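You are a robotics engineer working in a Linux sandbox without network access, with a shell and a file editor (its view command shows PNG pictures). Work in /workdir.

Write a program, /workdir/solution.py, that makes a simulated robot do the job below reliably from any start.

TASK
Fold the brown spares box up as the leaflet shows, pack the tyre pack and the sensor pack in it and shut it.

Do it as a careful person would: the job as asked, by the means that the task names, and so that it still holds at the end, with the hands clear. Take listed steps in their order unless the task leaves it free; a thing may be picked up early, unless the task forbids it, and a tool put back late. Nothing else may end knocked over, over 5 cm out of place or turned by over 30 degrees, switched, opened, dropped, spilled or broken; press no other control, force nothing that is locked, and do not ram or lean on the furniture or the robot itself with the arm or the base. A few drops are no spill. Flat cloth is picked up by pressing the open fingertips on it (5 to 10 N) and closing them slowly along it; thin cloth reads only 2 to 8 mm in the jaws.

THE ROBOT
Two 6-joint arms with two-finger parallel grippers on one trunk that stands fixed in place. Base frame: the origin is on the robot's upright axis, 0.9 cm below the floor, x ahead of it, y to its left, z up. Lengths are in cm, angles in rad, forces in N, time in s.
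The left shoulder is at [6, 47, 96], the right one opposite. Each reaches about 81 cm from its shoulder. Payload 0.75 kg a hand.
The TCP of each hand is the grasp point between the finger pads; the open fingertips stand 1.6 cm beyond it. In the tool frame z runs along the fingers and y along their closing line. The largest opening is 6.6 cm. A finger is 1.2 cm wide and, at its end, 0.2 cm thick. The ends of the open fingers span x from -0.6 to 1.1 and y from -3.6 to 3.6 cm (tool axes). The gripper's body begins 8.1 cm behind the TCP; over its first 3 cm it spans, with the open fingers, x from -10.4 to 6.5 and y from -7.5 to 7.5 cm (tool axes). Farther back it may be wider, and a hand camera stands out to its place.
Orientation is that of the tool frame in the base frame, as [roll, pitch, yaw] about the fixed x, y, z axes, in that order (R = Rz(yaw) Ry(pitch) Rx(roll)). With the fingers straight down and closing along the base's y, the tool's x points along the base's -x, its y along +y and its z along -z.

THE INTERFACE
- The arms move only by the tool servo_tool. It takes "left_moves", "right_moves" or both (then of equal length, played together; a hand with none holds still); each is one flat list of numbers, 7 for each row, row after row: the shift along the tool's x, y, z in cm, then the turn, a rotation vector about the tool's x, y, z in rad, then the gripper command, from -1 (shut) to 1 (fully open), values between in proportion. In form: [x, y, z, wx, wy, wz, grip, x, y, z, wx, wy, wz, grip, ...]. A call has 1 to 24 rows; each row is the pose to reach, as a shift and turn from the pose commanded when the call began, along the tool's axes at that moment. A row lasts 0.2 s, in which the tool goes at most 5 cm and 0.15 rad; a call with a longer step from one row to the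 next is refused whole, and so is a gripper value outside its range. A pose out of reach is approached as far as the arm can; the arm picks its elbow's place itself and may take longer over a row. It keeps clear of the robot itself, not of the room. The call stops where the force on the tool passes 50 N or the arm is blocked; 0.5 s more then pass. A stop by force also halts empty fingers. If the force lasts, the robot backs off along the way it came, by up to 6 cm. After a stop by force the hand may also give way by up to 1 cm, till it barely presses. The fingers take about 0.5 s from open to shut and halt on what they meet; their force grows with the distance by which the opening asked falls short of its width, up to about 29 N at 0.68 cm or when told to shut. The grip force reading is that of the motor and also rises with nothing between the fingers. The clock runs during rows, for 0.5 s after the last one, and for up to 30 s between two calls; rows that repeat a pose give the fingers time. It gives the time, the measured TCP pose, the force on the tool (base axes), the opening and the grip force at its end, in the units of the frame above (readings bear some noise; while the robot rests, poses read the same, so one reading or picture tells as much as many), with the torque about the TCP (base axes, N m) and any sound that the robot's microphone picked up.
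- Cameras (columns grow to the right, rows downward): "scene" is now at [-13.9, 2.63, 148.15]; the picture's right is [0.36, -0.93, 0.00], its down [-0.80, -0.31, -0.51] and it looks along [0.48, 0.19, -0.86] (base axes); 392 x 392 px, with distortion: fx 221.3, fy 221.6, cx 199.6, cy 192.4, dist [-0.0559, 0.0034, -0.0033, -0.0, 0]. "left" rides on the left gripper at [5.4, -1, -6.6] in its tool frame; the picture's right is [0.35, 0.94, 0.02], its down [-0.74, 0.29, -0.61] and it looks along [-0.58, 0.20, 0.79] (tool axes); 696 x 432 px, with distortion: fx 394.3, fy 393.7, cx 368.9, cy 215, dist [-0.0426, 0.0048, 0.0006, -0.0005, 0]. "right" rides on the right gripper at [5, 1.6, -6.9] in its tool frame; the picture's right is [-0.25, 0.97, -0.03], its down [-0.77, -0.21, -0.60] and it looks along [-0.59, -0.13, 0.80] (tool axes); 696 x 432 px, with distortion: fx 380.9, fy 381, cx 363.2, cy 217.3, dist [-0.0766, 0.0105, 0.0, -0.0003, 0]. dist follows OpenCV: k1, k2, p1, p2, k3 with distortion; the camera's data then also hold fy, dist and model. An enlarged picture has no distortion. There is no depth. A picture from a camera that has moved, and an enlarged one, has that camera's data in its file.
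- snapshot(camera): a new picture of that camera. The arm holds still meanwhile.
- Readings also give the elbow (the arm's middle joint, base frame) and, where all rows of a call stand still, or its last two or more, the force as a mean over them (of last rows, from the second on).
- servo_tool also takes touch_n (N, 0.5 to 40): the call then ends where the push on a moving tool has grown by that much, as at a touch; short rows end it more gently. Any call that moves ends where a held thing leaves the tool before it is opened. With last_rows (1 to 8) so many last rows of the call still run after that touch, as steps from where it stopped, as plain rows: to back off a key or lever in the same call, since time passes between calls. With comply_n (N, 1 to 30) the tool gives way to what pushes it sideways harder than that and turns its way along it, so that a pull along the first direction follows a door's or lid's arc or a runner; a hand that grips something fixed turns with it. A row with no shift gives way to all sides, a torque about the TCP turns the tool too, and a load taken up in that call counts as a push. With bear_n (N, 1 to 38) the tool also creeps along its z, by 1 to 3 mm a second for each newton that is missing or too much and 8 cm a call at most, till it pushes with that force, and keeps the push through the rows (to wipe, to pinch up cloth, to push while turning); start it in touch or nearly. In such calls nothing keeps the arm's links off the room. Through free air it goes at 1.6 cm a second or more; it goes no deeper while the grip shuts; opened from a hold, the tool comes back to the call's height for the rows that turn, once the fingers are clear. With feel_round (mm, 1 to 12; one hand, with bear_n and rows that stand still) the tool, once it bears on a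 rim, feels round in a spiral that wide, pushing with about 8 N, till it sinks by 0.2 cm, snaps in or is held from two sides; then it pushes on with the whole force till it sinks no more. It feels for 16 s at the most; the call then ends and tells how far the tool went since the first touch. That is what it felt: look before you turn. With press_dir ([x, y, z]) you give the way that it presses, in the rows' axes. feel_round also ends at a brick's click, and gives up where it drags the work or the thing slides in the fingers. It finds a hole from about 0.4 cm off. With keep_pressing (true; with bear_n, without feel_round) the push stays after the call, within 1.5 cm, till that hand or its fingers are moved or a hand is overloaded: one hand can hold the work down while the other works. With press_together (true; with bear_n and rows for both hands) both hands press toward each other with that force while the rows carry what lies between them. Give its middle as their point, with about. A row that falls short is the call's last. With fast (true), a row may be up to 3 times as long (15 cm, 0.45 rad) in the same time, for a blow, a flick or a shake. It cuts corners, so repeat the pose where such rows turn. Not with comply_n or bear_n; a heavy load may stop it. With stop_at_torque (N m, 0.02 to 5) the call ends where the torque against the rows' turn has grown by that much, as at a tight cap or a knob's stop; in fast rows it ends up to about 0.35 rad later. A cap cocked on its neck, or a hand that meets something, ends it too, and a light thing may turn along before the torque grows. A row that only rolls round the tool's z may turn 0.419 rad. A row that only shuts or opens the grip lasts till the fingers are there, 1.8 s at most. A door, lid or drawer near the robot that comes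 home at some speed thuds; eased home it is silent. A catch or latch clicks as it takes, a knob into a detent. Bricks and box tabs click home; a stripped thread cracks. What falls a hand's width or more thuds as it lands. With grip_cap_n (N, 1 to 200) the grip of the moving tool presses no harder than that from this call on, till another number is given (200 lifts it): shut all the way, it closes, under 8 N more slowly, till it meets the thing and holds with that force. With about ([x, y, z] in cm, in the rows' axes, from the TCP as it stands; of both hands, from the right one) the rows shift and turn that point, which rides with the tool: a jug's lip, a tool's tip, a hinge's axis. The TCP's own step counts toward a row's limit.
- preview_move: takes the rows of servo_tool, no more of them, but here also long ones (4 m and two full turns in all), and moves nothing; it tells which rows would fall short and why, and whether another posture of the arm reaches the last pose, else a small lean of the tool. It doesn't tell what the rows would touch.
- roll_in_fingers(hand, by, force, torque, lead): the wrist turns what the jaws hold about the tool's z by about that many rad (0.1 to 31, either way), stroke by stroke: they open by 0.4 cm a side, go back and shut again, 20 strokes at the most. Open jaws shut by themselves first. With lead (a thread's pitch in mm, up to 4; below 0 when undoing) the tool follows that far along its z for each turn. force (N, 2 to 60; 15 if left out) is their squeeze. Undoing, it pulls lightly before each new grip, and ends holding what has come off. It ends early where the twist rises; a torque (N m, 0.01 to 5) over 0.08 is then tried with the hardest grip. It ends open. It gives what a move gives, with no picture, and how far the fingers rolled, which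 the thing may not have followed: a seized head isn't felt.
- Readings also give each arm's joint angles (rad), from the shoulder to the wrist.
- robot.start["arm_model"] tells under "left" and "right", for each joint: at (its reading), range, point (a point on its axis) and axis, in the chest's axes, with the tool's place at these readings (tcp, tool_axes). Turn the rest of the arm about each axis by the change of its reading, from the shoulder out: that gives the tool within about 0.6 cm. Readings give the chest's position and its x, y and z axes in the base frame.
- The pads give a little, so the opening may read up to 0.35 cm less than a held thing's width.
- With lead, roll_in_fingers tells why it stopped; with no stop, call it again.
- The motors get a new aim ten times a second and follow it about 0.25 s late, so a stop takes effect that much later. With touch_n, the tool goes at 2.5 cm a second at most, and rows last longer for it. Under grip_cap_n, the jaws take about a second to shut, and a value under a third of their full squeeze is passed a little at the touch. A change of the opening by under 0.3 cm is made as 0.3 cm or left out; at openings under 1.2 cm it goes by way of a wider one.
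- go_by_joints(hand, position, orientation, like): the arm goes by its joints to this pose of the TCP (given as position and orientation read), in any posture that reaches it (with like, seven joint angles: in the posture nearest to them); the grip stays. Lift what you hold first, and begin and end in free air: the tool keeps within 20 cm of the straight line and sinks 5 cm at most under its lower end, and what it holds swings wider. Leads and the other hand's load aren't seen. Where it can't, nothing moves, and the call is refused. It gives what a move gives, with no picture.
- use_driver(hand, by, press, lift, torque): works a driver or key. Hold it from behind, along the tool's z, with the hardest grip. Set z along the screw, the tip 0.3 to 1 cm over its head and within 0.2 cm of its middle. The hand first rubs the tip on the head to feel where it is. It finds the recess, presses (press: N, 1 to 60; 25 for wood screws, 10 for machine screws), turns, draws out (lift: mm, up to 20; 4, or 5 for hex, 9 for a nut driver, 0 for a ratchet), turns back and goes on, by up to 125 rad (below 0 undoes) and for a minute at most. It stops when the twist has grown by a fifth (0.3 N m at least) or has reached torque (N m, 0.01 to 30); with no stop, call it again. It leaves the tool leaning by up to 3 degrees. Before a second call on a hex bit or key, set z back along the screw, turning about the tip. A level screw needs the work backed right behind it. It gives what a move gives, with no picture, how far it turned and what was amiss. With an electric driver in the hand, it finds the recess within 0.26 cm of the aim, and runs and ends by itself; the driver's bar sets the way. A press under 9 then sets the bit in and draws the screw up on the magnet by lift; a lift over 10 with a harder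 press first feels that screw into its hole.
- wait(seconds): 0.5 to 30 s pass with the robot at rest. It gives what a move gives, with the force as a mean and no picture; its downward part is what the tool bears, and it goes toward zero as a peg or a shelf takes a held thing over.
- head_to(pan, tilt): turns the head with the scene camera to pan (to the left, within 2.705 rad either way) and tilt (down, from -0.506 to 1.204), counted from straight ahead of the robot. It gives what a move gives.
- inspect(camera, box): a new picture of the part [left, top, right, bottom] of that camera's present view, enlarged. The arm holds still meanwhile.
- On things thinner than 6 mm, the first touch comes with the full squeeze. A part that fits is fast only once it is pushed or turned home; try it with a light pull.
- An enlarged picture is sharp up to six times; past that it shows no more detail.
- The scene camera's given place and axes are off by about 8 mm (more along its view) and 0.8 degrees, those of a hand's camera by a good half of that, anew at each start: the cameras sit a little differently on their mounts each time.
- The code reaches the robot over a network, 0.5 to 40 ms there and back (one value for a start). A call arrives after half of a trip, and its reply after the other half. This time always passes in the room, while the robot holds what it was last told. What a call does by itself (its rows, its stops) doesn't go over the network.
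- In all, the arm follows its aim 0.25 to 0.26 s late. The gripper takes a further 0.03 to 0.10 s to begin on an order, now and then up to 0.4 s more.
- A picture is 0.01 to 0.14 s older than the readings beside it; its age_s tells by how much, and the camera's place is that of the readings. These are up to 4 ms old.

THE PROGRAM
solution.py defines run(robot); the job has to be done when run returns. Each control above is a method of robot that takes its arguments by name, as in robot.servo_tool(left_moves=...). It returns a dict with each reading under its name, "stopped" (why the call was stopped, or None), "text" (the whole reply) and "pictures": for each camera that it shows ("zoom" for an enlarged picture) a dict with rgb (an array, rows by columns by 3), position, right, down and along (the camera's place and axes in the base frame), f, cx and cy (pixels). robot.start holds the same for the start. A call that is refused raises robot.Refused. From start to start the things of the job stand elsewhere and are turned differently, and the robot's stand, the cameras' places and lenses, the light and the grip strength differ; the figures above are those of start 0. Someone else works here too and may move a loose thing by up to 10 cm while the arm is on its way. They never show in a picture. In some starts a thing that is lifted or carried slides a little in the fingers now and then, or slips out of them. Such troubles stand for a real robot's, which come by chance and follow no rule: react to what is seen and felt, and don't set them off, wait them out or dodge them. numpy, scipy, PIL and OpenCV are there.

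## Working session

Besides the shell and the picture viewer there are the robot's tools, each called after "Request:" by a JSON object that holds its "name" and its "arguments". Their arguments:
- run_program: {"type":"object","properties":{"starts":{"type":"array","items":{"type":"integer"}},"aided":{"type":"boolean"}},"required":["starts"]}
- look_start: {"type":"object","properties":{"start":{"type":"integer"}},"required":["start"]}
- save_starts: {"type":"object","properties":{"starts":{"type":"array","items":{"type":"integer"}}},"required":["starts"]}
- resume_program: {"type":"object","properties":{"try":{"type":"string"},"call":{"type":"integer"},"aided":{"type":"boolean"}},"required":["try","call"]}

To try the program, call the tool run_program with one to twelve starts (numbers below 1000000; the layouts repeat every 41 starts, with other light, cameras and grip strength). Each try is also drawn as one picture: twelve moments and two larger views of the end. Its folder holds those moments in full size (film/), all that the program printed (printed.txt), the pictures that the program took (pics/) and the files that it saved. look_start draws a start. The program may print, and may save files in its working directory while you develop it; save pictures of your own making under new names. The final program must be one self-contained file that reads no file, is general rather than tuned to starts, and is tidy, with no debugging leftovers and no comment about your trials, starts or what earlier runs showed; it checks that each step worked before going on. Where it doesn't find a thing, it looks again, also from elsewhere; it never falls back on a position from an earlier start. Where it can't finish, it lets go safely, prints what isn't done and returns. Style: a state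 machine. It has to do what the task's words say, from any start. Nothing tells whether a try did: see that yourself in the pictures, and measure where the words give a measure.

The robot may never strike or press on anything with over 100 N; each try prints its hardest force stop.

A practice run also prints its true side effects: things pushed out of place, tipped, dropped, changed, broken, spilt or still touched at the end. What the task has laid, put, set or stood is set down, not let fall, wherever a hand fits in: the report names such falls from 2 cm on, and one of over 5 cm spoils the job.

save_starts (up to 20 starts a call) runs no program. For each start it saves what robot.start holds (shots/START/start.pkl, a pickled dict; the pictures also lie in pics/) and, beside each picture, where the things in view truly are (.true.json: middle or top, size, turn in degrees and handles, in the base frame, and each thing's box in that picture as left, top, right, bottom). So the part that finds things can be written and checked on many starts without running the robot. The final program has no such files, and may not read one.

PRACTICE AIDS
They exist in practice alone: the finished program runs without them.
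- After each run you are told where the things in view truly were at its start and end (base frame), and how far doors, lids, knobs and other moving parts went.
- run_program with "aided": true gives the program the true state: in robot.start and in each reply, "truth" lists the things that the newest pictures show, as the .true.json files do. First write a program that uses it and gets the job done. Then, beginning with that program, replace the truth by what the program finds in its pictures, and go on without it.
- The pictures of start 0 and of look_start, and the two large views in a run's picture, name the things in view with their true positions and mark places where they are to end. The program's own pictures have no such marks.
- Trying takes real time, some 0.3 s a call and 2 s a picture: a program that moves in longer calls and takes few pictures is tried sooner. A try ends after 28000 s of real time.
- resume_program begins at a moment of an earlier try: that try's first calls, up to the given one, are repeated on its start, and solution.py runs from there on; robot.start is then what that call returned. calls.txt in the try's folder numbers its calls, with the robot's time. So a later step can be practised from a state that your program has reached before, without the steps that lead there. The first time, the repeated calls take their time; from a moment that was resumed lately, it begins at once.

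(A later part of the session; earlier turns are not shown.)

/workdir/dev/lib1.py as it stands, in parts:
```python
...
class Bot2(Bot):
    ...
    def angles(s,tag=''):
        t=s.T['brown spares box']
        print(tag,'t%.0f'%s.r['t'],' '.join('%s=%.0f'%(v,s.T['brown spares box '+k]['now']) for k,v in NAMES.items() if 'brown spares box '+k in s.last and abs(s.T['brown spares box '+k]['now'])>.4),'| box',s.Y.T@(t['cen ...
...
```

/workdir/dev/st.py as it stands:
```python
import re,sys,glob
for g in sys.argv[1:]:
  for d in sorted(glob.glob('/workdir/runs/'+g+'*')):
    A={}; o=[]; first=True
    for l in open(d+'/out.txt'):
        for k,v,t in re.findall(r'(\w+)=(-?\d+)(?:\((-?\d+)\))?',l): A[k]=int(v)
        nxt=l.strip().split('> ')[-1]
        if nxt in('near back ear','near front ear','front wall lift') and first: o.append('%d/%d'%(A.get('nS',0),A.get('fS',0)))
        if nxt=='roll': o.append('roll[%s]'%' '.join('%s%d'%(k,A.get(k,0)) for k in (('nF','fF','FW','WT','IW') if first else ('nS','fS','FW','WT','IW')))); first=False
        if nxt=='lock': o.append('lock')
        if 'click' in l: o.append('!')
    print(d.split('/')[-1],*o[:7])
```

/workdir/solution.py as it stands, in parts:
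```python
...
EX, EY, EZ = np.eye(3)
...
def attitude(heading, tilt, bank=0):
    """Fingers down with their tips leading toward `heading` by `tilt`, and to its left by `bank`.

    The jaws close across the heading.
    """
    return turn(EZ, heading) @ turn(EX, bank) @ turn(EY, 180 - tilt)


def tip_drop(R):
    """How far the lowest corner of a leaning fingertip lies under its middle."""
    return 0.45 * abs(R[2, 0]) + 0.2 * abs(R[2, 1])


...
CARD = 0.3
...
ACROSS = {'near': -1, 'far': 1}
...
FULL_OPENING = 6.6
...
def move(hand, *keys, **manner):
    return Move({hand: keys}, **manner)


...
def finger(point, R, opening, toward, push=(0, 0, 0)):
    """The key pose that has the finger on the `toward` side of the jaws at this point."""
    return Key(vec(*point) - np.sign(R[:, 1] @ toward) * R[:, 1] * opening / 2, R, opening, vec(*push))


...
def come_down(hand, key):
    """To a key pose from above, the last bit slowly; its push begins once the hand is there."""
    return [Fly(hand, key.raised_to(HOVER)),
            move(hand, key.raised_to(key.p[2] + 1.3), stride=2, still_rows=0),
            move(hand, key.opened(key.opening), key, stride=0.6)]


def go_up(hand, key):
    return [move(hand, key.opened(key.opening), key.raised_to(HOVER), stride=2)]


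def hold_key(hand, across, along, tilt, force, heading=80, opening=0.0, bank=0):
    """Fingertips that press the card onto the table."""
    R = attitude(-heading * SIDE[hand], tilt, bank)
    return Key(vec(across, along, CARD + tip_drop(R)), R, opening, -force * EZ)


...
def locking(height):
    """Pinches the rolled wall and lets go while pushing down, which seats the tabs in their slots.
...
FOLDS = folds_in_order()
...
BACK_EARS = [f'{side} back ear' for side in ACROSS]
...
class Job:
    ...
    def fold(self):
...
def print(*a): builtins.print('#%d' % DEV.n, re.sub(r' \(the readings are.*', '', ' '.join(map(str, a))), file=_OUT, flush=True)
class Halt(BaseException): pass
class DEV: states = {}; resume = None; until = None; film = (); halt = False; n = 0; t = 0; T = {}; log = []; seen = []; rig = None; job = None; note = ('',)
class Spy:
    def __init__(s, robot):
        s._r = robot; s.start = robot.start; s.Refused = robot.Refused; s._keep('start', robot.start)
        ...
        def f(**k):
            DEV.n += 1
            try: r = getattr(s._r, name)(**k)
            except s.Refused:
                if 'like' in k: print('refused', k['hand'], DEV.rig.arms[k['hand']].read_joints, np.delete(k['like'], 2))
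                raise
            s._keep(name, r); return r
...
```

```bash
cd /workdir && cat src/i_plan.py; cat src/c_box.py | sed -n 1,110p; cat dev/rs; cat dev/x2.py; cat dev/mk
```

```text
# ---------------------------------------------------------------- where to work

COMFORT = 2.5
SHIFT_COST = 6.0
IMPOSSIBLE = 100.0
PACK_ROOM = 12.0
EASY_REACH = 56.0
CALIBRATED_RANGE = 12.0


@dataclass(frozen=True)
class Fold:
    """A stage of the folding: its scripts, the angles it leaves, and a point the card swings out to."""
    scripts: object
    leaves: dict
    swing: tuple = (0, 0, 0)


def folds_in_order():
    folds = {'lid': Fold(lid_scripts, {'lid': 33, 'flap': 0})}
    for side in ('far', 'near'):
        folds[f'{side} side lift'] = Fold(partial(side_lift_scripts, side),
                                          {f'{side} side': 30, f'{side} wing': 14, 'lid': 27},
                                          (16 * ACROSS[side], 26, 0))
    for side in ('far', 'near'):
        folds[f'{side} side'] = Fold(partial(side_scripts, side),
                                     {f'{side} side': 87, f'{side} back ear': -5, f'{side} front ear': -5})
    for end, side in itertools.product(('back', 'front'), ACROSS):
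        folds[f'{side} {end} ear'] = Fold(partial(ear_scripts, side, end), {f'{side} {end} ear': 88})
    folds['front wall lift'] = Fold(front_lift_scripts, {'front wall': 20, 'lid': 27})
    folds['front'] = Fold(front_scripts, {'front wall': 22, 'wall top': 54})
    folds['roll'] = Fold(roll_scripts, {'front wall': 90, 'wall top': 81, 'inner wall': 99})
    folds['lock'] = Fold(lock_scripts, {'wall top': 81, 'inner wall': 99})
    for side in ACROSS:
        folds[f'{side} wing lift'] = Fold(partial(wing_lift_scripts, side), {f'{side} wing': 27})
    for side in ACROSS:
        folds[f'{side} wing'] = Fold(partial(wing_scripts, side), {f'{side} wing': 94, 'lid': 8})
    folds['back wall lift'] = Fold(back_lift_scripts, {'back wall': 28, 'lid': 28})
    folds['flap'] = Fold(flap_scripts, {'back wall': 17, 'lid': 29, 'flap': 54})
    folds['back wall'] = Fold(back_wall_scripts, {'back wall': 47, 'lid': 35})
    folds['shut'] = Fold(shut_scripts, {'back wall': 90, 'lid': 90, 'flap': 88})
    return folds


FOLDS = folds_in_order()


def script_margin(script, room, places):
    """How many cm a script has to spare with its frame at each of the places."""
    origins, turns = stacked(places)
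    margin = np.full(len(places), np.inf)
    for hand in SIDE:
        keys = {tuple(np.round(np.r_[key.p / (0.7, 2, 2), 6 * key.R[:, 2]])): key
                for key in keys_of(script, hand)}
        if keys:
            tips, R = stacked(keys.values())
            margin = np.minimum(margin, room.hand_margin(
                hand, origins[:, None] + tips @ np.swapaxes(turns, 1, 2), turns[:, None] @ R))
    return margin


def short_of(needed, distance):
    return np.maximum(needed - distance, 0)


def unease(margin):
    return np.clip(COMFORT - margin, 0, 20) ** 2 + IMPOSSIBLE * (margin < 0)


def script_costs(scripts, room, places):
    return np.array([unease(script_margin(script, room, places)) + 0.25 * rank
                     for rank, script in enumerate(scripts)])


def best_script(scripts, room, place=BASE):
    """The script that suits the place best, in the base frame, or None if none can be done."""
    scripts = list(scripts)
    costs = script_costs(scripts, room, [place])[:, 0]
    return placed(scripts[costs.argmin()], place) if costs.min() < IMPOSSIBLE else None


def sparing(box, scripts):
    """Those scripts in which the grippers' bodies keep off the box."""
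    card, faces = box.rims()[0][::2], ConvexHull(HAND_HULL).equations
    return (script for script in scripts
            if all((((card - key.p) @ key.R) @ faces[:, :3].T + faces[:, 3]).max(1).min() > 0
                   for hand in SIDE for key in keys_of(script, hand)))


def table_used(box, script):
    """Points in the box frame where the card or the hands come low enough to meet a pack."""
    hands = [key.p + np.r_[HAND_HULL, np.outer((0.5, -0.5), key.opening * EY)] @ key.R.T
             for hand in SIDE for key in keys_of(script, hand)]
    points = np.concatenate([box.rims()[0], *hands])
    return points[points[:, 2] < PACK_HEIGHT + 1]


class Planner:
    """Chooses places for the box where the arms reach and the leaflet and the platform are clear."""

    def __init__(self, room):
        self.room = room
        self.places = [Frame.level(x, y, room.height, yaw) for x, y, yaw in itertools.product(
            np.arange(30, 47, 1.25), np.arange(-16, 13, 2), np.arange(-24, 25, 6))]
        self.shapes, self.areas, self.scripts, box = {}, {}, {}, Box(BASE)
        for name, fold in FOLDS.items():
            self.scripts[name] = list(fold.scripts(box.angles))
            self.areas[name] = hull_of(table_used(box, self.scripts[name][0]))
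            before, box = box, box.folded(fold.leaves)
            self.shapes[name] = np.r_[[fold.swing], before.rims()[0], box.rims()[0]][::8]
        self.costs = {name: self.cost(name, self.places) for name in FOLDS}

    def cost(self, name, places):
        origins, turns = stacked(places)

        def placed(points):
            return origins[:, None] + points @ np.swapaxes(turns, 1, 2)

        resting = placed(np.array(list(itertools.product((-8, 8), (-14, 28), (0,)))))
        card = placed(self.shapes[name])
        fits = np.min([self.room.off_leaflet(card).min(1) - 1, 2 * (card[..., 0].min(1) - PLATFORM_EDGE) - 1,
                       depth_inside(self.room.table, resting).min(1) + 3], 0)
        front = placed(self.shapes[name][:, 1].min() * EY)[:, 0]
        crowding = 0.1 * np.maximum(PACK_ROOM - depth_inside(self.room.table, front), 0)
        return script_costs(self.scripts[name], self.room, places).min(0) + unease(fits) + crowding

    def place_for(self, names, box, shifts_in_a_row):
        """Where the box should lie for the first of these folds, with few shifts for all of them."""
        total = np.zeros(len(self.places) + 1)
        for name in reversed(names):
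            total = (np.r_[self.costs[name], self.cost(name, [box.place])]
                     + np.minimum(total, total.min() + SHIFT_COST))
        distances = vec(*map(box.place.distance, self.places))
        total[:-1] += SHIFT_COST + shifts_in_a_row ** 2 / 2 + 0.03 * distances
        if box.is_flat():
            off_best = vec(*map(self.places[total[:-1].argmin()].distance, self.places + [box.place]))
            total += 0.5 * short_of(off_best, CALIBRATED_RANGE - 4)
            total[:-1] += [0.1 * min(TOWING_MISS, *(towing_miss(box.place, place, tow) for tow in TOWS)) ** 2
                           for place in self.places]
        for index in np.argsort(total):
            if index == len(self.places) or self.can_slide(box, self.places[index]):
                return (self.places + [box.place])[index]

    def can_slide(self, box, goal):
        shape = box.place.local(box.rims()[0][::4])
        gaps = [self.room.off_leaflet(place(shape)).min() for place in way_between(box.place, goal, 8)]
        return min(gaps) >= min(gaps[0], 2) - 0.1

    def area_for(self, names, places):
        """The outline on the table that these folds need free, with the box at all of these places."""
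        outline = np.pad(np.concatenate([self.areas[name] for name in names]), ((0, 0), (0, 1)))
        return hull_of(np.concatenate([place(outline) for place in places]))


@dataclass
class Clearing:
    """Chooses spots for a pack: off the areas that the work needs now and later, and in easy reach."""
    room: Room
    box: Box
    pack: Pack
    others: list
    area: np.ndarray
    later_area: np.ndarray

    def hindrance(self, spots):
        half = self.pack.size[0] / 2
        return (3 * short_of(2.5 + half, -depth_inside(self.area, spots))
                + 0.6 * short_of(3 + half, -depth_inside(self.later_area, spots)))

    def way_costs(self, spots):
        """What going straight to each spot costs, and how near to the box each way passes."""
        room, start = self.room, self.pack.place.p
        ways = start + np.multiply.outer(np.linspace(0.1, 1, 10), spots - start)
        off_box = -depth_inside(hull_of(self.box.rims()[0]), ways)
        cost = (0.1 * norm(spots - start) + 5 * short_of(5, depth_inside(room.table, spots))
                + 5 * short_of(min(8, room.off_leaflet(start)), room.off_leaflet(ways).min(0))
                + 0.5 * short_of(4, off_box.min(0)))
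        for other in self.others:
            cost += (2 * short_of(10, norm(spots - other.place.p))
                     + 0.7 * short_of(8, norm(ways - other.place.p).min(0)))
        return cost, off_box

    def seats_to_carry_to(self):
        spots = level_grid((28.5, 66), (-56, 8), self.room.height, 1.5).reshape(-1, 3)
        spots = spots[norm(spots - self.pack.place.p) > 2]
        reach = reach_to('right', spots)
        stretch = 0.3 * short_of(reach, 48) + 2 * short_of(reach, 63)
        best = spots[np.argsort(self.way_costs(spots)[0] + self.hindrance(spots) + stretch)[:15:3]]
        return [Frame.level(*spot, bearing(spot - shoulder('right'))) for spot in best]

    def spots_to_push_to(self):
        """The best spot in each direction that is any good; from there the pack can be carried on."""
        start = self.pack.place.p
        directions = np.array([turn(EZ, angle) @ EX for angle in range(0, 360, 12)])[:, None]
        spots, behind = start + directions * np.arange(5, 35, 1.5)[:, None], -6 * directions
        cost, off_box = self.way_costs(spots)
        stretch = np.min([np.maximum(reach_to(hand, start + behind) - 3, reach_to(hand, spots + behind))
                          for hand in SIDE], 0)
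        cost += (np.minimum(self.hindrance(spots), 4) + 2 * short_of(reach_to('right', spots), EASY_REACH)
                 + 3 * short_of(7, off_box[-1]) + 5 * short_of(7, depth_inside(self.room.table, spots))
                 + 3 * short_of(stretch, 70) + IMPOSSIBLE * (off_box.min(0) < np.minimum(off_box[0], 0)))
        for other in self.others:
            cost += 5 * short_of(3, -depth_inside(hull_of(other.corners()), start + behind))
        return [spots[way, cost[way].argmin()] for way in np.argsort(cost.min(1))
                if cost[way].min() < cost.min() + 40]

# ---------------------------------------------------------------- the box

CARD = 0.3
HALF_BASE = 8.65
SIDE_HEIGHT = 5.27
EAR_HINGE = 8.3
WALL_HEIGHT = 5.3
WALL_TOP = 0.68
INNER_WALL = 5.02
LID_LENGTH = 16.25
HALF_LID = 8.2
WING_WIDTH = 4.42
LID_HINGE = HALF_BASE + WALL_HEIGHT
FLAP_WIDTH = 4.3
TABS = 2
SLOTS = vec(-4.74, -7.94, CARD), vec(4.74, -7.94, CARD)
BLANK_MIDDLE = vec(0, 6.7, CARD)
ACROSS = {'near': -1, 'far': 1}
ALONG = {'front': -1, 'back': 1}


@dataclass(frozen=True)
class Panel:
    """A panel as it lies in the flat blank. Its outline begins and ends on its crease."""
    parent: str
    outward: np.ndarray
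    outline: np.ndarray

    def rim(self, spacing=0.35):
        """Points along the outline in the middle of the card, and the outline's direction."""
        points, directions = [], []
        for a, b in zip(self.outline[:-1], self.outline[1:]):
            length = norm(b - a)
            for reach in np.arange(0.3, length - 0.25, spacing):
                points.append(a + (b - a) * reach / length)
                directions.append((b - a) / length)
        return np.array(points), np.array(directions)


def cut_blank():
    def panel(parent, outward, corners, flip=(1, 1)):
        return Panel(parent, outward, np.c_[np.array(corners) * flip, [CARD / 2] * len(corners)])

    def mirrored(*half):
        return [*half, *((-u, v) for u, v in reversed(half))]

    panels = {
        'base': panel('', EY, mirrored((8.65, -8.65), (8.65, 8.65))),
        'front wall': panel('base', -EY, mirrored((8.77, -8.65), (8.77, -13.97))),
        'wall top': panel('front wall', -EY, mirrored((8.35, -13.97), (8.35, -14.65))),
        'inner wall': panel('wall top', -EY, mirrored(
            (8.35, -14.65), (8.08, -19.67), (6.5, -19.67), (6.3, -19.97), (3.2, -19.97),
            (3, -19.67))),
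        'back wall': panel('base', EY, mirrored((8.62, 8.65), (8.62, 13.95))),
        'lid': panel('back wall', EY, mirrored((8.2, 13.95), (8.2, 30.2))),
        'flap': panel('lid', EY, mirrored((7.67, 30.2), (6.5, 34.5))),
    }
    for side, s in ACROSS.items():
        panels[f'{side} side'] = panel(
            'base', s * EX, [(8.65, -8.3), (13.92, -8.3), (13.92, 8.3), (8.65, 8.3)], (s, 1))
        panels[f'{side} wing'] = panel(
            'lid', s * EX, [(8.2, 29.4), (12.62, 27.7), (12.62, 19.45), (11.1, 16.5),
                            (10, 15.35), (9.15, 14.75), (8.2, 14.55)], (s, 1))
        for end, e in ALONG.items():
            panels[f'{side} {end} ear'] = panel(
                f'{side} side', e * EY,
                [(8.97, 8.3), (8.97, 14.25), (12.75, 14.25), (13.73, 12.35), (13.73, 8.3)], (s, e))
    return panels


PANELS = cut_blank()
RIMS = {name: panel.rim() for name, panel in PANELS.items()}
CHART_CELLS, CHART_CORNER = 25, vec(-15, -21)


def chart_blank():
    """A raster of the flat blank that holds each panel's number, counted from 1."""
    chart = np.zeros((57 * CHART_CELLS, 30 * CHART_CELLS), np.uint8)
    for number, panel in enumerate(PANELS.values(), 1):
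        corners = np.round((panel.outline[:, :2] - CHART_CORNER) * CHART_CELLS)
        cv2.fillPoly(chart, [corners.astype(np.int32)], number)
    return chart


def charted(points):
    """The number of the panel that lies at these points of the flat blank, or 0."""
    cells = (points[..., :2] - CHART_CORNER) * CHART_CELLS
    cells = np.clip(cells + 0.5, 0, np.array(CHART.shape[::-1]) - 1).astype(int)
    return CHART[cells[..., 1], cells[..., 0]]


def top_edges():
    """Points on the flat blank's upper cut edges, and their directions with the card to the left."""
    points, directions = (np.concatenate(part) for part in zip(*RIMS.values()))
    left, right = (charted(points + way * np.cross(EZ, directions)) > 0 for way in (0.15, -0.15))
    parts = [(points[left != right], np.where(left[:, None], directions, -directions)[left != right])]
    for a, b in ((2.93, 6.55), (-6.55, -2.93)):
        slot = np.c_[[(a, -7.72), (b, -7.72), (b, -8.16), (a, -8.16)], [CARD / 2] * 4]
        parts.append(Panel('', EY, slot).rim())
    points, directions = (np.concatenate(part) for part in zip(*parts))
    return points + CARD / 2 * EZ, directions


def outline_strokes(spacing=0.8):
    """Short strokes round the panels, with each one's panel and whether it runs along the crease."""
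    strokes = []
    for number, panel in list(enumerate(PANELS.values()))[1:]:
        for side, (a, b) in enumerate(zip(np.roll(panel.outline, 1, 0), panel.outline)):
            points = np.linspace(a, b, int(norm(b - a) / spacing) + 2)
            strokes += [(ends, number, side == 0) for ends in zip(points, points[1:])]
#!/usr/bin/env python3
# rs run call 'python settings' [extra files]: a dev build that goes on from a saved state (run '-' for none)
import sys,glob,pickle,subprocess
run,call,code,*extra=sys.argv[1:]
subprocess.run(['/workdir/dev/mk','dev',*extra])
with open('/workdir/solution.py','a') as f:
    if run!='-':
        d=glob.glob(f'/workdir/runs/{run}*')[0]; g=glob.glob(f'/tmp/data/{run}*.st') or [d+'/states.pkl']; S=pickle.load(open(g[0],'rb'))
        f.write(f'\nDEV.resume={S[int(call)]!r}\nDEV.n={call}\n'); print(d)
    f.write('\n'+code+'\n')

def _more(s,r):
    DEV.note=('extra',); b=s.box
    for n in DEV.ex:
        if tname(n) not in DEV.seen and 'ear' not in n or n==s.fold_name: s.rig.look_at(b.frames[n](PANELS[n].outline),5)
_wrap(Job,'see_box',before=lambda s:setattr(DEV,'ex',list(s.expected)),after=_more)
#!/bin/bash
# mk: final program; mk dev [extra files]: with the development wrapper
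cd /workdir; cat src/[a-y]_*.py > solution.py
if [ "$1" = dev ]; then shift; cd dev; cat z_dev.py "$@" >> ../solution.py; fi
python3 -c "compile(open('/workdir/solution.py').read(),'s','exec')"
```

```bash
cd /workdir && cat dev/z_dev.py; cat dev/o; cat dev/z; cat dev/ed.py; ls runs | tail -12
```

```text
# ======== development wrapper ========
import builtins, pickle, time, traceback
np.set_printoptions(precision=2, suppress=True, linewidth=170)
_OUT = open('out.txt', 'w')
def print(*a): builtins.print('#%d' % DEV.n, re.sub(r' \(the readings are.*', '', ' '.join(map(str, a))), file=_OUT, flush=True)
class Halt(BaseException): pass
class DEV: states = {}; resume = None; until = None; film = (); halt = False; n = 0; t = 0; T = {}; log = []; seen = []; rig = None; job = None; note = ('',)
class Spy:
    def __init__(s, robot):
        s._r = robot; s.start = robot.start; s.Refused = robot.Refused; s._keep('start', robot.start)
    def _keep(s, name, r):
        DEV.t = r.get('t', DEV.t)
        for t in r.get('truth', []): DEV.T[t['name']] = t
        DEV.seen = [t['name'] for t in r.get('truth', [])]
        x = [l for l in r['text'].split('\n') if l and not l.startswith(('t:', 'left_', 'right_', 'chest', 'head', 'truth', 'left joints', 'right joints'))]
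        x = [l for l in x if 'held thing' not in l and not l.startswith(('stops so far', 'stopped in'))]
        if x and not r['pictures']: print('  MSG', str(x)[:200])
        if r['pictures'] and name != 'start':
            pics = {}
            for c, p in r['pictures'].items():
                pics[c] = dict(p); pics[c]['rgb'] = cv2.imencode('.png', np.asarray(p['rgb'], np.uint8))[1]
            rig = DEV.rig; job = DEV.job
            DEV.log.append(dict(n=DEV.n, pics=pics, T=dict(DEV.T), seen=DEV.seen, note=DEV.note,
                readings={k: v for k, v in rig.readings.items() if k not in ('pictures', 'truth', 'arm_model')},
                se2=(rig.scene_error.p, rig.scene_error.R), cc=dict(rig.card_colours), cal={h: (a.zero_errors, a.camera_error) for h, a in rig.arms.items()},
                box=job and job.box and (job.box.place.p, job.box.place.yaw, dict(job.box.angles))))
    def __getattr__(s, name):
        def f(**k):
            DEV.n += 1
            try: r = getattr(s._r, name)(**k)
            except s.Refused:
                if 'like' in k: print('refused', k['hand'], DEV.rig.arms[k['hand']].read_joints, np.delete(k['like'], 2))
                raise
            s._keep(name, r); return r
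        return f
_init = Rig.__init__
def _i(s, robot): DEV.rig = s; _init(s, robot)
Rig.__init__ = _i
def true_place():
    t = DEV.T['brown spares box']; c = vec(*t['centre'][:2]); a = []
    for n, (u, v) in (('lid flap', (0, 30.2)), ('left lid wing', (-8.2, 22.08)), ('right lid wing', (8.2, 22.08)), ('lid', (0, 13.95))):
        x = DEV.T.get('brown spares box ' + n)
        if x and x['name'] in DEV.seen and abs(x['pivot'][2] - t['centre'][2]) < .3: a.append((bearing(vec(*x['pivot'][:2]) - c) - bearing((u, v)), v * v))
    yaw = np.average([x[0] for x in a], weights=[x[1] for x in a]) if a else t['yaw']
    return Frame.level(*c, (t['centre'][2] + sum(t['foot_top_z'])) / 3 - .15, float(np.clip(yaw, t['yaw'] - .5, t['yaw'] + .5)))
SHORT = {'near side': 'nS', 'far side': 'fS', 'near back ear': 'nB', 'far back ear': 'fB', 'near front ear': 'nF', 'far front ear': 'fF', 'front wall': 'FW', 'wall top': 'WT', 'inner wall': 'IW', 'near wing': 'nW', 'far wing': 'fW', 'flap': 'FL', 'back wall': 'BW', 'lid': 'LID'}
def tname(n): return 'brown spares box ' + n.replace('near', 'left').replace('far', 'right').replace('wing', 'lid wing').replace('flap', 'lid flap')
def true_angles(): return {n: DEV.T[tname(n)]['now'] for n in SHORT if tname(n) in DEV.T}
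_run = globals().get('run')
def run(robot):
    t0 = time.time()
    try: (globals().get('main') or _run)(Spy(robot))
    except Halt: pass
    except Exception: print(traceback.format_exc(limit=-4)[-900:])
    print('sim %.0f real %.0f cpu %.0f' % (DEV.t, time.time() - t0, time.process_time()))
    pickle.dump(DEV.log, open('log.pkl', 'wb')); pickle.dump(DEV.states, open('states.pkl', 'wb'))

def _wrap(cls, name, before=None, after=None):
    f = getattr(cls, name)
    def g(s, *a, **k):
        if before: before(s)
        r = f(s, *a, **k)
        if after: after(s, r)
        return r
    g.__name__ = name; setattr(cls, name, g)
DEV.last = {}; DEV.off = None; DEV.place = None
def _cal(s, r):
    if s.planner and DEV.T:
        DEV.off = s.box.place @ true_place().inverse(); print('cal', true_place().change_to(s.box.place)[[0, 1, 2, 5]])
    if s.planner: print('leaflet', s.rig.room.leaflet.p[:2].round(), round(s.rig.room.leaflet.yaw))
def _dec(s, r):
    T = true_angles() if DEV.T else {}; o = []
    for n, k in SHORT.items():
        a = s.box.angles[n]; t = T.get(n, a); l = DEV.last.get(n, (0, 0))
        if abs(a - l[0]) > 4 or abs(t - l[1]) > 4: DEV.last[n] = (a, t); o.append('%s=%.0f' % (k, a) + ('(%.0f)' % t if abs(a - t) > 3.5 else ''))
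    p = s.box.place
    if DEV.place is None or p.distance(DEV.place) > .5: o.append('at %.1f %.1f %.0f' % (*p.p[:2], p.yaw))
    DEV.place = p
    if DEV.off:
        e = (DEV.off @ true_place()).change_to(p)[[0, 1, 5]]
        if abs(e[:2]).max() > .35 or abs(e[2]) > 1: o.append('ERR%s' % e)
    nm = r and r.__name__
    print(*o, '>', {'fold': s.fold_name, 'shift': s.goal and 'shift %.0f %.0f %.0f' % (*s.goal.p[:2], s.goal.yaw)}.get(nm) or '%s %s' % (nm, s.pack_name in s.packs and (s.pack_name[0] + str(s.packs[s.pack_name].place.p[:2].round()))))
_wrap(Job, '__init__', after=lambda s, r: setattr(DEV, 'job', s))
_wrap(Job, 'calibrate', after=_cal); _wrap(Job, 'decide', after=_dec)
for _n in ('survey', 'calibrate', 'see_box', 'see_packs', 'check_box_unmoved', 'check_pack_unmoved'):
    _wrap(Job, _n, before=lambda s, n=_n: setattr(DEV, 'note', (n, s.fold_name, s.pack_name, dict(s.expected))))


def _f(f): return f and (f.p, f.R)
def save_state(s):
    r = s.rig
    DEV.states[DEV.n] = pickle.dumps(dict(arms={h: (a.zero_errors, a.camera_error) for h, a in r.arms.items()}, se2=_f(r.scene_error), cc=r.card_colours, pan=s.pan,
        room=(r.room.height, r.room.table, _f(r.room.leaflet)), box=(_f(s.box.place), s.box.angles), clicks=r.clicks, locked=s.locked,
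        packs={n: (_f(p.place), p.size) for n, p in s.packs.items()}, tries=dict(s.tries), off=_f(DEV.off), T=DEV.T,
        creasing={n: vars(c) for n, c in s.creasing.items()}))
def load_state(s):
    d = pickle.loads(DEV.resume); r = s.rig; DEV.resume = None
    for h, a in r.arms.items(): a.zero_errors, a.camera_error = d['arms'][h]
    s.pan = d.get('pan', .15); r.card_colours = d.get('cc', dict(scene=(.31, -.35), left=(.25, -.35), right=(.1, -.35))); r.room = Room(*d['room'][:2], Frame(*d['room'][2])); s.box = Box(Frame(*d['box'][0]), d['box'][1])
    r.clicks = d['clicks']; s.locked = d['locked']; s.packs = {n: Pack(Frame(*f), z) for n, (f, z) in d['packs'].items()}
    DEV.off = d['off'] and Frame(*d['off']); DEV.T = {**d['T'], **DEV.T}
    c = r.look_around().camera; r.scene_error = Frame(*d['se2']) if 'se2' in d else c.inverse() @ Frame(*d['se']) @ c; r.overview.camera @= r.scene_error
    s.planner = Planner(r.room); s.calibrated_at = s.box.place
    return s.look
_survey = Job.survey
def survey(s): return load_state(s) if DEV.resume else _survey(s)
Job.survey = survey
def _until(s, r):
    if DEV.until and DEV.until(s): raise Halt
_wrap(Job, 'decide', before=save_state, after=_until)
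def shot(s, tag='', box=None):
    DEV.note = ('film', tag); j = DEV.job
    s.look_at(j.box.place(np.array(DEV.view or [[-12, -17, 0], [12, 14, 7]], float)), 0)
    T = true_angles(); o = []
    for n, k in SHORT.items():
        if n in T and abs(T[n] - DEV.shown.get(n, j.box.angles[n])) > 1.5: DEV.shown[n] = T[n]; o.append('%s=%.0f' % (k, T[n]))
    if DEV.off:
        e = j.box.place.change_to(DEV.off @ true_place())[[0, 1, 5]]
        if abs(e - DEV.shown.get('e', 0)).max() > .35: o.append('moved%s' % e.round(1)); DEV.shown['e'] = e
    for h, a in s.arms.items():
        if a.key and not s.is_parked(h) and h[0] in tag:
            o.append('%s d%s F%s' % (h[0], ((s.tips(h).p - a.key.p) @ j.box.place.R).round(1), (vec(*s.readings[h + '_force']) @ j.box.place.R).round().astype(int)) + (' w%.1f' % s.tips(h).opening) * (h == 'right'))
    print('   ', *o)
DEV.view = None; DEV.shown = {}; DEV.rows = 24
_follow = Rig.follow
def follow(s, step):
    global ROWS_PER_CALL
    on = DEV.job.planner and (DEV.state in DEV.film or DEV.state == 'fold' and DEV.job.fold_name in DEV.film)
    if not on: return _follow(s, step)
    ROWS_PER_CALL = DEV.rows; c = s.call
    def call(name, **k):
        r = c(name, **k)
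        if name == 'servo_tool' and (DEV.only is None or DEV.only in step.paths) and min(DEV.job.box.place.local(s.tips(h).p)[2] for h in step.paths) < DEV.below: shot(s, ''.join(h[0] for h in step.paths))
        return r
    s.call = call
    try: _follow(s, step)
    finally: del s.call; ROWS_PER_CALL = 24
Rig.follow = follow; DEV.only = None; DEV.below = 8
_ct = Job.count_try
def count_try(s, state):
    DEV.state = state; DEV.shown = {}
    if state == 'recover' and DEV.halt: shot(s.rig, 'lr'); raise Halt
    _ct(s, state)
Job.count_try = count_try
#!/bin/bash
# o [n] [lines]: print out.txt of the last n runs, and keep their logs in /tmp/data
mkdir -p /tmp/data
for r in $(ls -d /workdir/runs/* | tail -${1:-1}); do b=$(basename $r); echo "== $b"; [ -f $r/log.pkl ] && mv $r/log.pkl /tmp/data/$b.pkl; [ -f $r/states.pkl ] && mv $r/states.pkl /tmp/data/$b.st; cut -c1-220 $r/out.txt | head -${2:-70}; done
#!/usr/bin/env python3
# z glob: one-line summaries of dev runs
import re,sys,glob
for d in sorted(glob.glob('/workdir/runs/'+sys.argv[1]+'*')):
    o=[]
    for l in open(d+'/out.txt'):
        l=l.strip()
        if '>' in l:
            s=l.split('> ')[-1]
            s=re.sub(r'shift.*','sh',s); s=re.sub(r'(clear|pack) (.).*',lambda m:m[1][0]+m[2],s)
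            s=''.join(w[0] for w in s.split()) if ' ' in s else s
            o.append(s)
        elif 'MSG' in l: o.append('!'+re.sub(r'.*heard: |[\[\]\' ]','',l)[:40])
        elif not re.search(r' (cal|leaflet) ',l): o.append('{'+l[:110]+'}')
    print(d.split('/')[-1],' '.join(o))
class F:
    def __init__(s,n):
        import glob; s.p=(glob.glob(f'/workdir/src/{n}_*.py') or [f'/workdir/dev/{n}'])[0]; s.s=open(s.p).read()
    def __enter__(s): return s
    def __exit__(s,t,*a):
        if t is None: open(s.p,'w').write(s.s)
    def sub(s,a,b):
        assert s.s.count(a)==1,(s.s.count(a),a); s.s=s.s.replace(a,b)
    def between(s,a,b,new):
        i=s.s.index(a); j=s.s.index(b,i) if b else len(s.s); s.s=s.s[:i]+new+s.s[j:]
142_start89
143_start89
144_start104
144_start105
144_start123
144_start128
144_start131
144_start133
144_start135
144_start89
145_start123
146_start123
```

```bash
cd /workdir && dev/z 144; python3 dev/st.py 144 129 2>&1 | tail -30
```

```text
144_start104 ct cs sh ct4- lid sh fsl nsl fs ns nbe fbe nfe ffe fwl sh front roll roll !click,click nw fw sh lid bwl flap bw pt ps shut {#666 The box is folded, packed and shut.} NF {#666 sim 1164 real 1227 cpu 82}
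144_start105 cs ct sh ct sh ct6- lid lid lid lid fsl sh nsl fs ns nbe fbe nfe ffe fwl front roll !click,click nw fw lid sh nbe bwl flap bw pt ps sh nw nw nw nw nw nw {#802 Stopped, because "near wing" was tried too often. Not done: near wing, back wall, shut.} {#802 sim 1469 real 1498 cpu 105}
144_start123 ct cs cs sh cs sh ct5- lid fsl nsl fs ns nbe fbe nfe ffe fwl front roll {#462 fold: stopped in row 5 (right hand): the force on the tool passed its limit at 50 N} roll {#489 fold: stopped in row 5 (right hand): the force on the tool passed its limit at 50 N} roll {#520 fold: stopped in row 3 (right hand): the force on the tool passed its limit at 50 N} sh roll {#562 fold: stopped in row 5 (right hand): the force on the tool passed its limit at 50 N} roll {#590 fold: stopped in row 3 (right hand): the force on the tool passed its limit at 50 N} roll {#621 fold: stopped in row 3 (right hand): the force on the tool passed its limit at 50 N} roll {#633 Stopped, because "roll" was tried too often. Not done: roll, lock, near wing, far wing, back wall lift, f} {#633 sim 985 real 1025 cpu 79}
144_start128 cs ct ct sh cs sh ct6- lid fsl sh nsl fs ns nbe fbe nfe ffe fwl sh front roll !click,click nw fw lid nbe bwl flap bw pt ps shut {#681 The box is folded, packed and shut.} NF {#681 sim 1198 real 1287 cpu 88}
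144_start131 ct cs sh ct3- lid fsl sh nsl fs ns nbe fbe nfe ffe fwl sh front roll lock !click,click nw {#481 fold: stopped in row 4 (left hand): the force on the tool passed its limit at 50 N} sh lid nwl nw fw lid bwl flap bw pt ps shut {#688 The box is folded, packed and shut.} NF {#688 sim 1209 real 1279 cpu 90}
144_start133 ct cs sh ct cs sh ct6- {#197 refused left [ 1.35  0.11  2.29 -1.45  0.65 -0.53] [0.92 0.05 2.36 0.32 0.75 0.2 ]} {#199 refused left [ 1.14  0.1   2.33 -0.58  0.7  -0.16] [0.92 0.05 2.36 0.32 0.75 0.2 ]} {#200 refused left [ 1.14  0.1   2.33 -0.58  0.7  -0.16] [ 1.03  0.08  2.34 -0.13  0.73  0.02]} {#200 one view is left out: go_by_joints was refused: it found no way there; nothing moved} lid fsl sh nsl !#320MSG"lefthandoutofreach,approachedasf fs sh ns nbe fbe nfe ffe fwl front roll !click,click sh nw sh fw nbe lid bwl flap bw pt ps shut {#712 The box is folded, packed and shut.} NF {#712 sim 1260 real 1310 cpu 88}
144_start135 ct cs sh sh ct5- lid fsl nsl fs ns nbe fbe nfe {#358 refused right [ 0.47  0.2   2.26 -1.99 -0.54  1.1 ] [-0.13 -0.34  2.13  0.05  1.34 -0.13]} ffe fwl front roll !click,click sh nbe nw fw lid bwl flap bw pt ps shut {#631 The box is folded, packed and shut.} NF {#631 sim 1122 real 1202 cpu 79}
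144_start89 {#56 one view is left out: the blank is not clear in the picture} ct cs sh sh ct6- lid fsl sh nsl fs ns nbe fbe nfe ffe fwl front roll roll lock !click,click nbe nwl nw sh fw lid fwl fw nbe lid bwl flap bw pt ps shut {#795 The box is folded, packed and shut.} NF {#795 sim 1448 real 1526 cpu 98}
144_start104 86/86 79/82 79/82 roll[nF87 fF84 FW23 WT59 IW0] roll[nS86 fS86 FW50 WT101 IW6] !
144_start105 85/88 81/81 81/81 roll[nF90 fF82 FW25 WT57 IW0] !
144_start123 86/88 81/79 81/70 roll[nF88 fF83 FW16 WT61 IW0] roll[nS84 fS72 FW48 WT67 IW0] roll[nS84 fS72 FW48 WT67 IW0] roll[nS84 fS72 FW48 WT71 IW0]
144_start128 85/86 79/82 79/82 roll[nF86 fF86 FW19 WT60 IW0] !
144_start131 86/87 80/81 80/81 roll[nF86 fF90 FW24 WT61 IW0] lock !
144_start133 85/88 82/80 82/80 roll[nF89 fF82 FW18 WT59 IW0] !
144_start135 83/88 80/79 80/79 roll[nF89 fF83 FW21 WT65 IW0] !
144_start89 85/86 80/81 80/81 roll[nF89 fF82 FW17 WT61 IW0] roll[nS85 fS84 FW50 WT103 IW1] lock !
129_start100 86/88 82/83 82/83 roll[nF90 fF82 FW16 WT63 IW0] !
129_start88 86/88 81/82 81/82 roll[nF88 fF84 FW17 WT62 IW0] !
129_start89
129_start90 84/87 81/82 81/82 roll[nF90 fF84 FW18 WT61 IW0] lock lock lock
129_start91 85/86 80/80 80/80 80/80 80/80
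129_start92
129_start93 85/87 81/80 81/80 roll[nF89 fF82 FW13 WT64 IW0] !
129_start94 85/88 81/79 81/79 roll[nF89 fF84 FW14 WT66 IW0] lock lock lock
129_start96 85/89 76/84 76/84 roll[nF89 fF82 FW18 WT62 IW0] lock !
129_start98 84/86 81/82 81/82 81/82 81/82 roll[nF89 fF82 FW14 WT52 IW0] !
```

```bash
cd /workdir && grep -n -B3 -A6 "passed its limit" runs/144_start131/out.txt runs/129_start96/out.txt | cut -c1-190; grep -h "nW=\|fW=" runs/144*/out.txt runs/129*/out.txt | grep -o "[nf]W=[-0-9()]*" | tr '\n' ' '; sed -n 1,119p src/a_head.py | grep -n -A14 "def attitude"; grep -n -A12 "def attitude\|def tip_drop" src/b_arm.py
```

```text
runs/144_start131/out.txt-23-#465 nS=87 fS=89 fF=87 FW=90 WT=80 IW=99 > lock
runs/144_start131/out.txt-24-#469   MSG ['heard: click, click']
runs/144_start131/out.txt-25-#475 WT=80(90) IW=99(89) > near wing
runs/144_start131/out.txt:26:#481 fold: stopped in row 4 (left hand): the force on the tool passed its limit at 50 N
runs/144_start131/out.txt-27-#489 LID=10 > shift 36 -8 -6
runs/144_start131/out.txt-28-#501 at 36.4 -8.0 -6 > lid
runs/144_start131/out.txt-29-#517 LID=33 > near wing lift
runs/144_start131/out.txt-30-#534 nW=32 at 36.6 -7.8 -7 > near wing
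runs/144_start131/out.txt-31-#549 nW=97 LID=6 > far wing
runs/144_start131/out.txt-32-#564 fW=96 LID=3 at 36.7 -7.7 -6 > lid
--
runs/129_start96/out.txt-30-#532   MSG ['heard: click, click']
runs/129_start96/out.txt-31-#538 WT=79(90) IW=98(89) > shift 38 -8 0
runs/129_start96/out.txt-32-#548 at 37.7 -8.1 -0 > near wing
runs/129_start96/out.txt:33:#554 fold: stopped in row 17 (left hand): the force on the tool passed its limit at 50 N
runs/129_start96/out.txt-34-#562 nW=31(37) LID=11 > near wing
runs/129_start96/out.txt-35-#577 nW=97 LID=4 > far wing
runs/129_start96/out.txt-36-#592 fW=99 > shift 35 -12 6
runs/129_start96/out.txt-37-#604 at 35.1 -12.0 6 > lid
runs/129_start96/out.txt-38-#624 LID=32 > back wall lift
runs/129_start96/out.txt-39-#642 BW=28 LID=27 > flap
fW=17(12) nW=16 nW=96 fW=100 nW=100(95) fW=22(17) nW=11(16) nW=95 fW=93 nW=94(88) nW=89 nW=36(96) fW=115(94) nW=51(97) fW=104(94) fW=24(19) nW=12(17) fW=20 fW=23 nW=13(18) nW=96 fW=98 fW=26(19) nW=14(20) fW=22 nW=32 nW=97 fW=96 fW=22 nW=6(14) nW=98 fW=95 fW=21 nW=14(18) nW=95 fW=98 fW=6(1) nW=-5(1) nW=33 nW=94 fW=43(34) fW=100 fW=19 nW=13(18) nW=95 fW=101 fW=17 nW=16(21) nW=97 fW=99 fW=23 nW=12(20) nW=96 fW=99 fW=95 fW=18(12) nW=12(18) fW=17(13) nW=12(17) nW=93 fW=100 fW=6(1) nW=8(14) nW=93 fW=102 fW=20 nW=9(15) nW=31(37) nW=97 fW=99 fW=21 nW=8(15) nW=98 fW=94 nW=95 89:def attitude(heading, tilt, bank=0):
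90-    """Fingers down with their tips leading toward `heading` by `tilt`, and to its left by `bank`.
91-
92-    The jaws close across the heading.
93-    """
94-    return turn(EZ, heading) @ turn(EX, bank) @ turn(EY, 180 - tilt)
95-
96-
97:def tip_drop(R):
98-    """How far the lowest corner of a leaning fingertip lies under its middle."""
99-    return 0.45 * abs(R[2, 0]) + 0.2 * abs(R[2, 1])
100-
101-
102-@dataclass(frozen=True)
103-class Key:
104-    """A key pose: the point between the fingertips, the tool's axes, its opening and its push."""
105-    p: np.ndarray
106-    R: np.ndarray
107-    opening: float = 0.0
108-    push: np.ndarray = field(default_factory=lambda: np.zeros(3))
109-
```

```bash
cd /workdir && python3 - <<'E'
import sys; sys.path.insert(0,'dev'); from ed import F
with F('h') as f:
    f.sub('''    for tilt in (40, 44):
        hold = hold_key('left', 0, 2.3, tilt, 22)
        yield [*come_down('left', hold), *moves, *locking(1.3 + rise), *go_up('left', hold)]
''','''    lower_side = min(ACROSS, key=lambda side: angles[f'{side} side'])
    for tilt in (40, 44):
        holds = [hold_key('left', 0, 2.3, tilt, 22)]
        if angles[f'{lower_side} side'] < SAGGING_SIDE:
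            holds = propping_keys(lower_side, 2.3, tilt, 22)
        yield [*come_down('left', holds[0]), *(move('left', hold) for hold in holds[1:]),
               *moves, *locking(1.3 + rise), *go_up('left', holds[-1])]
''')
    f.sub('''def roll_scripts(''','''def propping_keys(side, along, tilt, force):
    """One left fingertip holds the base down while the other finger stands a side upright.

    The ear of a sagging side would stand too high for the inner wall to roll over it.
    """
    s = ACROSS[side]
    R = attitude(-90, tilt, 7 * s)
    return [finger((4.9 * s, along, CARD + tip_drop(R)), R, opening, -s * EX, -force * EZ)
            for opening in (FULL_OPENING, 5.9, 5.2, 4.6)]


def roll_scripts(''')
    f.sub('''HOVER = 10.0
''','''HOVER = 10.0
SAGGING_SIDE = 76
''')
with F('j') as f:
    f.sub('''            return angles[name] >= self.creasing_of(name).least - 2 * max(self.tries[name] - 2, 0)
''','''            settled = self.is_passed('lock' if name in BACK_EARS else name)
            return angles[name] >= (self.creasing_of(name).least - SETTLING * settled
                                    - 2 * max(self.tries[name] - 2, 0))
''')
    f.sub('''    def creasing_of(self''','''    def is_passed(self, name):
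        """Whether the work has gone on to a later fold."""
        order = list(FOLDS)
        return any(self.tries[later] for later in order[order.index(name) + 1:])

    def creasing_of(self''')
    f.sub("RAISED_LID = 14\n","RAISED_LID = 14\nSETTLING = 4\n")
E
grep -n "> roll\|> near wing" runs/144_start123/out.txt runs/144_start131/out.txt | head; dev/mk; python3 - <<'E'
import sys; sys.path.insert(0,'/workdir')
from solution import *
for side in ACROSS:
    for k in propping_keys(side,2.3,40,22)[-1:]:
        print(side, k.p, k.p+k.R[:,1]*k.opening/2, k.p-k.R[:,1]*k.opening/2, 'z',k.R[:,2])
E
```

```text
runs/144_start123/out.txt:23:#444 WT=61(54) > roll
runs/144_start123/out.txt:25:#471 nS=84 fS=72 FW=48 WT=67(55) IW=0(10) at 40.4 -2.7 -9 > roll
runs/144_start123/out.txt:27:#501 at 41.3 1.3 -10 > roll
runs/144_start123/out.txt:30:#544 LID=29 at 38.7 -6.0 -7 > roll
runs/144_start123/out.txt:32:#571 fW=20 at 39.3 -2.1 -6 > roll
runs/144_start123/out.txt:34:#602 IW=-6(10) at 39.9 1.9 -6 > roll
runs/144_start123/out.txt:36:#633 at 40.6 6.3 -5 > roll
runs/144_start131/out.txt:22:#427 FW=24 WT=61(56) > roll
runs/144_start131/out.txt:25:#475 WT=80(90) IW=99(89) > near wing
runs/144_start131/out.txt:29:#517 LID=33 > near wing lift
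near [-7.18285615  2.3         0.89177172] [-4.9         2.3         0.61147223] [-9.4657123   2.3         1.17207121] z [-0.09335733 -0.64278761 -0.76033446]
far [7.18285615 2.3        0.89177172] [9.4657123  2.3        1.17207121] [4.9        2.3        0.61147223] z [ 0.09335733 -0.64278761 -0.76033446]
```

```bash
cd /workdir && dev/rs 144_start123 444 "DEV.film=('roll',); DEV.halt=True; DEV.until=lambda s: s.locked" x2.py
```

```text
/workdir/runs/144_start123
```

Request:
{"name": "resume_program", "arguments": {"try": "144_start123", "call": 444, "aided": true}}

```text
start 123: the program ran to its end; ended at 801 s after 80 calls; force stops 0; side effects: none; picture: runs/147_start123/film.png
truly, at the start (base frame, cm): brown spares box middle [38.1, 27.9, 75.1], turned 22.0 degrees; tyre pack middle [37.5, -6.9, 75.9], turned -103.0 degrees; brown spares box inside top [38.0, 28.0, 75.2], turned 22.0 degrees; sensor pack middle [55.8, 6.5, 75.9], turned 43.0 degrees; brown spares box right back ear middle [44.4, 42.5, 75.1], turned to 0.0 degrees (shut 90.0, open 0.0); brown spares box back wall middle [33.8, 38.4, 75.1], turned to -0.0 degrees (shut 90.0, open 0.0); brown spares box right side middle [48.6, 32.1, 75.1], turned to -0.0 degrees (shut 90.0, open 0.0); brown spares box right lid wing middle [39.2, 52.5, 75.1], turned to 0.0 degrees (shut 90.0, open 0.0); brown spares box lid middle [29.8, 48.4, 75.1], turned to 0.0 degrees (shut 90.0, open 0.0); brown spares box left back ear middle [23.4, 34.1, 75.1], turned to 0.0 degrees (shut 90.0, open 0.0); brown spares box left side middle [27.6, 23.6, 75.1], turned to 0.0 degrees (shut 90.0, open 0.0); brown spares box right front ear middle [52.7, 21.6, 75.1], turned to -0.0 degrees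 (shut 90.0, open 0.0); brown spares box front wall middle [42.3, 17.4, 75.1], turned to -0.0 degrees (shut 90.0, open 0.0); brown spares box left lid wing middle [20.2, 44.9, 75.1], turned to 0.0 degrees (shut 90.0, open 0.0); brown spares box wall top middle [43.4, 14.6, 75.1], turned to -0.0 degrees (shut 90.0, open 0.0); brown spares box lid flap middle [26.0, 58.0, 75.1], turned to 0.0 degrees (shut 90.0, open 0.0)
truly, at the end (base frame, cm): brown spares box middle [39.2, -7.1, 75.1], turned -8.0 degrees; tyre pack middle [55.0, -25.2, 75.9], turned -156.0 degrees; brown spares box inside top [39.3, -6.9, 75.3], turned -8.0 degrees; sensor pack middle [59.8, -15.9, 75.9], turned 29.0 degrees; brown spares box lid flap middle [43.6, 23.4, 82.8], turned to 1.2 degrees (shut 90.0, open 0.0); brown spares box left lid wing middle [32.2, 15.6, 79.1], turned to 16.4 degrees (shut 90.0, open 0.0); brown spares box wall top middle [38.1, -15.4, 80.4], turned to 89.5 degrees (shut 90.0, open 0.0); brown spares box front wall middle [38.0, -15.7, 77.7], turned to 89.5 degrees (shut 90.0, open 0.0); brown spares box inner wall middle [38.1, -15.0, 77.8], turned to 89.7 degrees (shut 90.0, open 0.0); brown spares box lid middle [42.3, 14.1, 78.5], turned to 25.2 degrees (shut 90.0, open 0.0)
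truly, parts that move: brown spares box right back ear turns from 90 (shut) to 0 (open) degrees: 0 at the start, 0 to 88 on the way, 88 at the end; brown spares box back wall turns from 90 (shut) to 0 (open) degrees: -0 at the start, -1 to -0 on the way, -1 at the end; brown spares box right side turns from 90 (shut) to 0 (open) degrees: -0 at the start, -0 to 90 on the way, 89.2 at the end; brown spares box right lid wing turns from 90 (shut) to 0 (open) degrees: 0 at the start, 0 to 17.6 on the way, 17.6 at the end; brown spares box lid turns from 90 (shut) to 0 (open) degrees: 0 at the start, 0 to 25.2 on the way, 25.2 at the end; brown spares box left back ear turns from 90 (shut) to 0 (open) degrees: 0 at the start, 0 to 89.7 on the way, 89.7 at the end; brown spares box left side turns from 90 (shut) to 0 (open) degrees: 0 at the start, 0 to 90 on the way, 89.2 at the end; brown spares box right front ear turns from 90 (shut) to 0 (open) degrees: -0 at the start, -0 to 104.5 on the way, 89.6 at the end
```

```bash
cd /workdir && dev/o 1 60
```

```text
== 147_start123
#448 nS=78 fS=78(67) nB=94 fB=90 nF=87 fF=81 FW=18(25) WT=62(54) nW=12(16) fW=22(18) LID=24 at 39.7 -6.9 -8 > roll
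#451     nS=80 nB=90 FW=25 WT=54 nW=16 fW=18 l d[-0.3 -0.3  0.1] F[-7  6  5]
#453     l d[-0.3 -0.5  0.2] F[ 9 -8 23]
#457     r d[0.1 0.1 0.1] F[-2 -4  4] w0.0
#459     r d[-0.1  0.3  0.2] F[-6 -4  5] w0.0
#461     fF=85 FW=71 r d[0.3 0.  0.3] F[-5 -9  6] w0.0
#463     nF=92 fF=94 FW=86 WT=52 r d[-0.2  0.5  0.4] F[-1 -4 -8] w5.0
#465     fS=80 nF=100 fF=102 FW=92 IW=5 r d[-0.2  0.3  0.3] F[-3 -6 -5] w5.0
#467     WT=54 r d[-0.1  0.1  0.2] F[-4 -7 -5] w5.2
#469     nS=84 fS=83 nF=103 fF=104 WT=61 IW=21 r d[-0.2  0.3  0.8] F[ -6 -10   4] w4.3
#471     nF=89 fF=89 FW=84 WT=55 IW=8 r d[-0.2  0.2 -0.1] F[ 2 -1  2] w5.8
#473     nF=93 fF=93 FW=88 WT=60 r d[-0.1  0.3  0.2] F[-1 -4 -5] w5.3
#475     fS=85 nF=97 fF=96 FW=90 WT=67 IW=11 r d[-0.2  0.4  0.2] F[ 0 -3 -5] w5.0
#477     nS=87 fS=87 WT=76 IW=15 r d[-0.1  0.3  0.3] F[-2 -4 -1] w4.5
#479     IW=30 r d[-0.1  0.3  0.5] F[ -7 -11  11] w4.2
#481     nS=90 fS=90 nF=93 fF=93 WT=92 IW=36 r d[0.  0.2 0.3] F[-5 -9  7] w4.2
#483     nF=90 fF=90 WT=97 IW=51 r d[0.  0.3 0.2] F[-4 -9  7] w3.4
#485     IW=63 r d[-0.   0.3  0.2] F[ 7 12  0] w2.5
#487     WT=85 IW=80 r d[0.1 0.6 0.3] F[ 8 11 -1] w1.9
#489     WT=70 IW=102 r d[0.  0.3 0.4] F[4 6 0] w1.4
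#491     IW=110 r d[-0.   0.   0.2] F[5 8 1] w0.8
#493     r d[-0.   0.1  0.1] F[0 1 4] w1.3
#495     r d[-0.1  0.  -0. ] F[-2 -1 -6] w1.9
#497     r d[-0.1  0.  -0.2] F[-3 -2 -4] w0.8
#499     r d[-0.2 -0.1 -0.5] F[2 5 4] w1.4
#501     r d[-0.1 -0.1 -0.1] F[-1  0 -6] w1.6
#503     WT=72 IW=108 moved[-0.1  0.   0.5] r d[-0.1  0.1  0.6] F[-2 -1 15] w0.8
#505     IW=106 r d[-0.  0. -0.] F[-2 -1  3] w1.3
#507     WT=74 r d[0.1 0.1 0.1] F[ 4  5 -4] w1.9
#514 nS=86 fS=90 fF=81(90) FW=88 WT=80(75) IW=99(104) > lock
#518   MSG ['heard: click, click']
#524 WT=80(90) IW=99(90) > near wing
#524 sim 799 real 100 cpu 12
```

```bash
cd /workdir && dev/rs 144_start123 471 "DEV.film=('roll',); DEV.halt=True; DEV.until=lambda s: s.locked" x2.py
```

```text
/workdir/runs/144_start123
```

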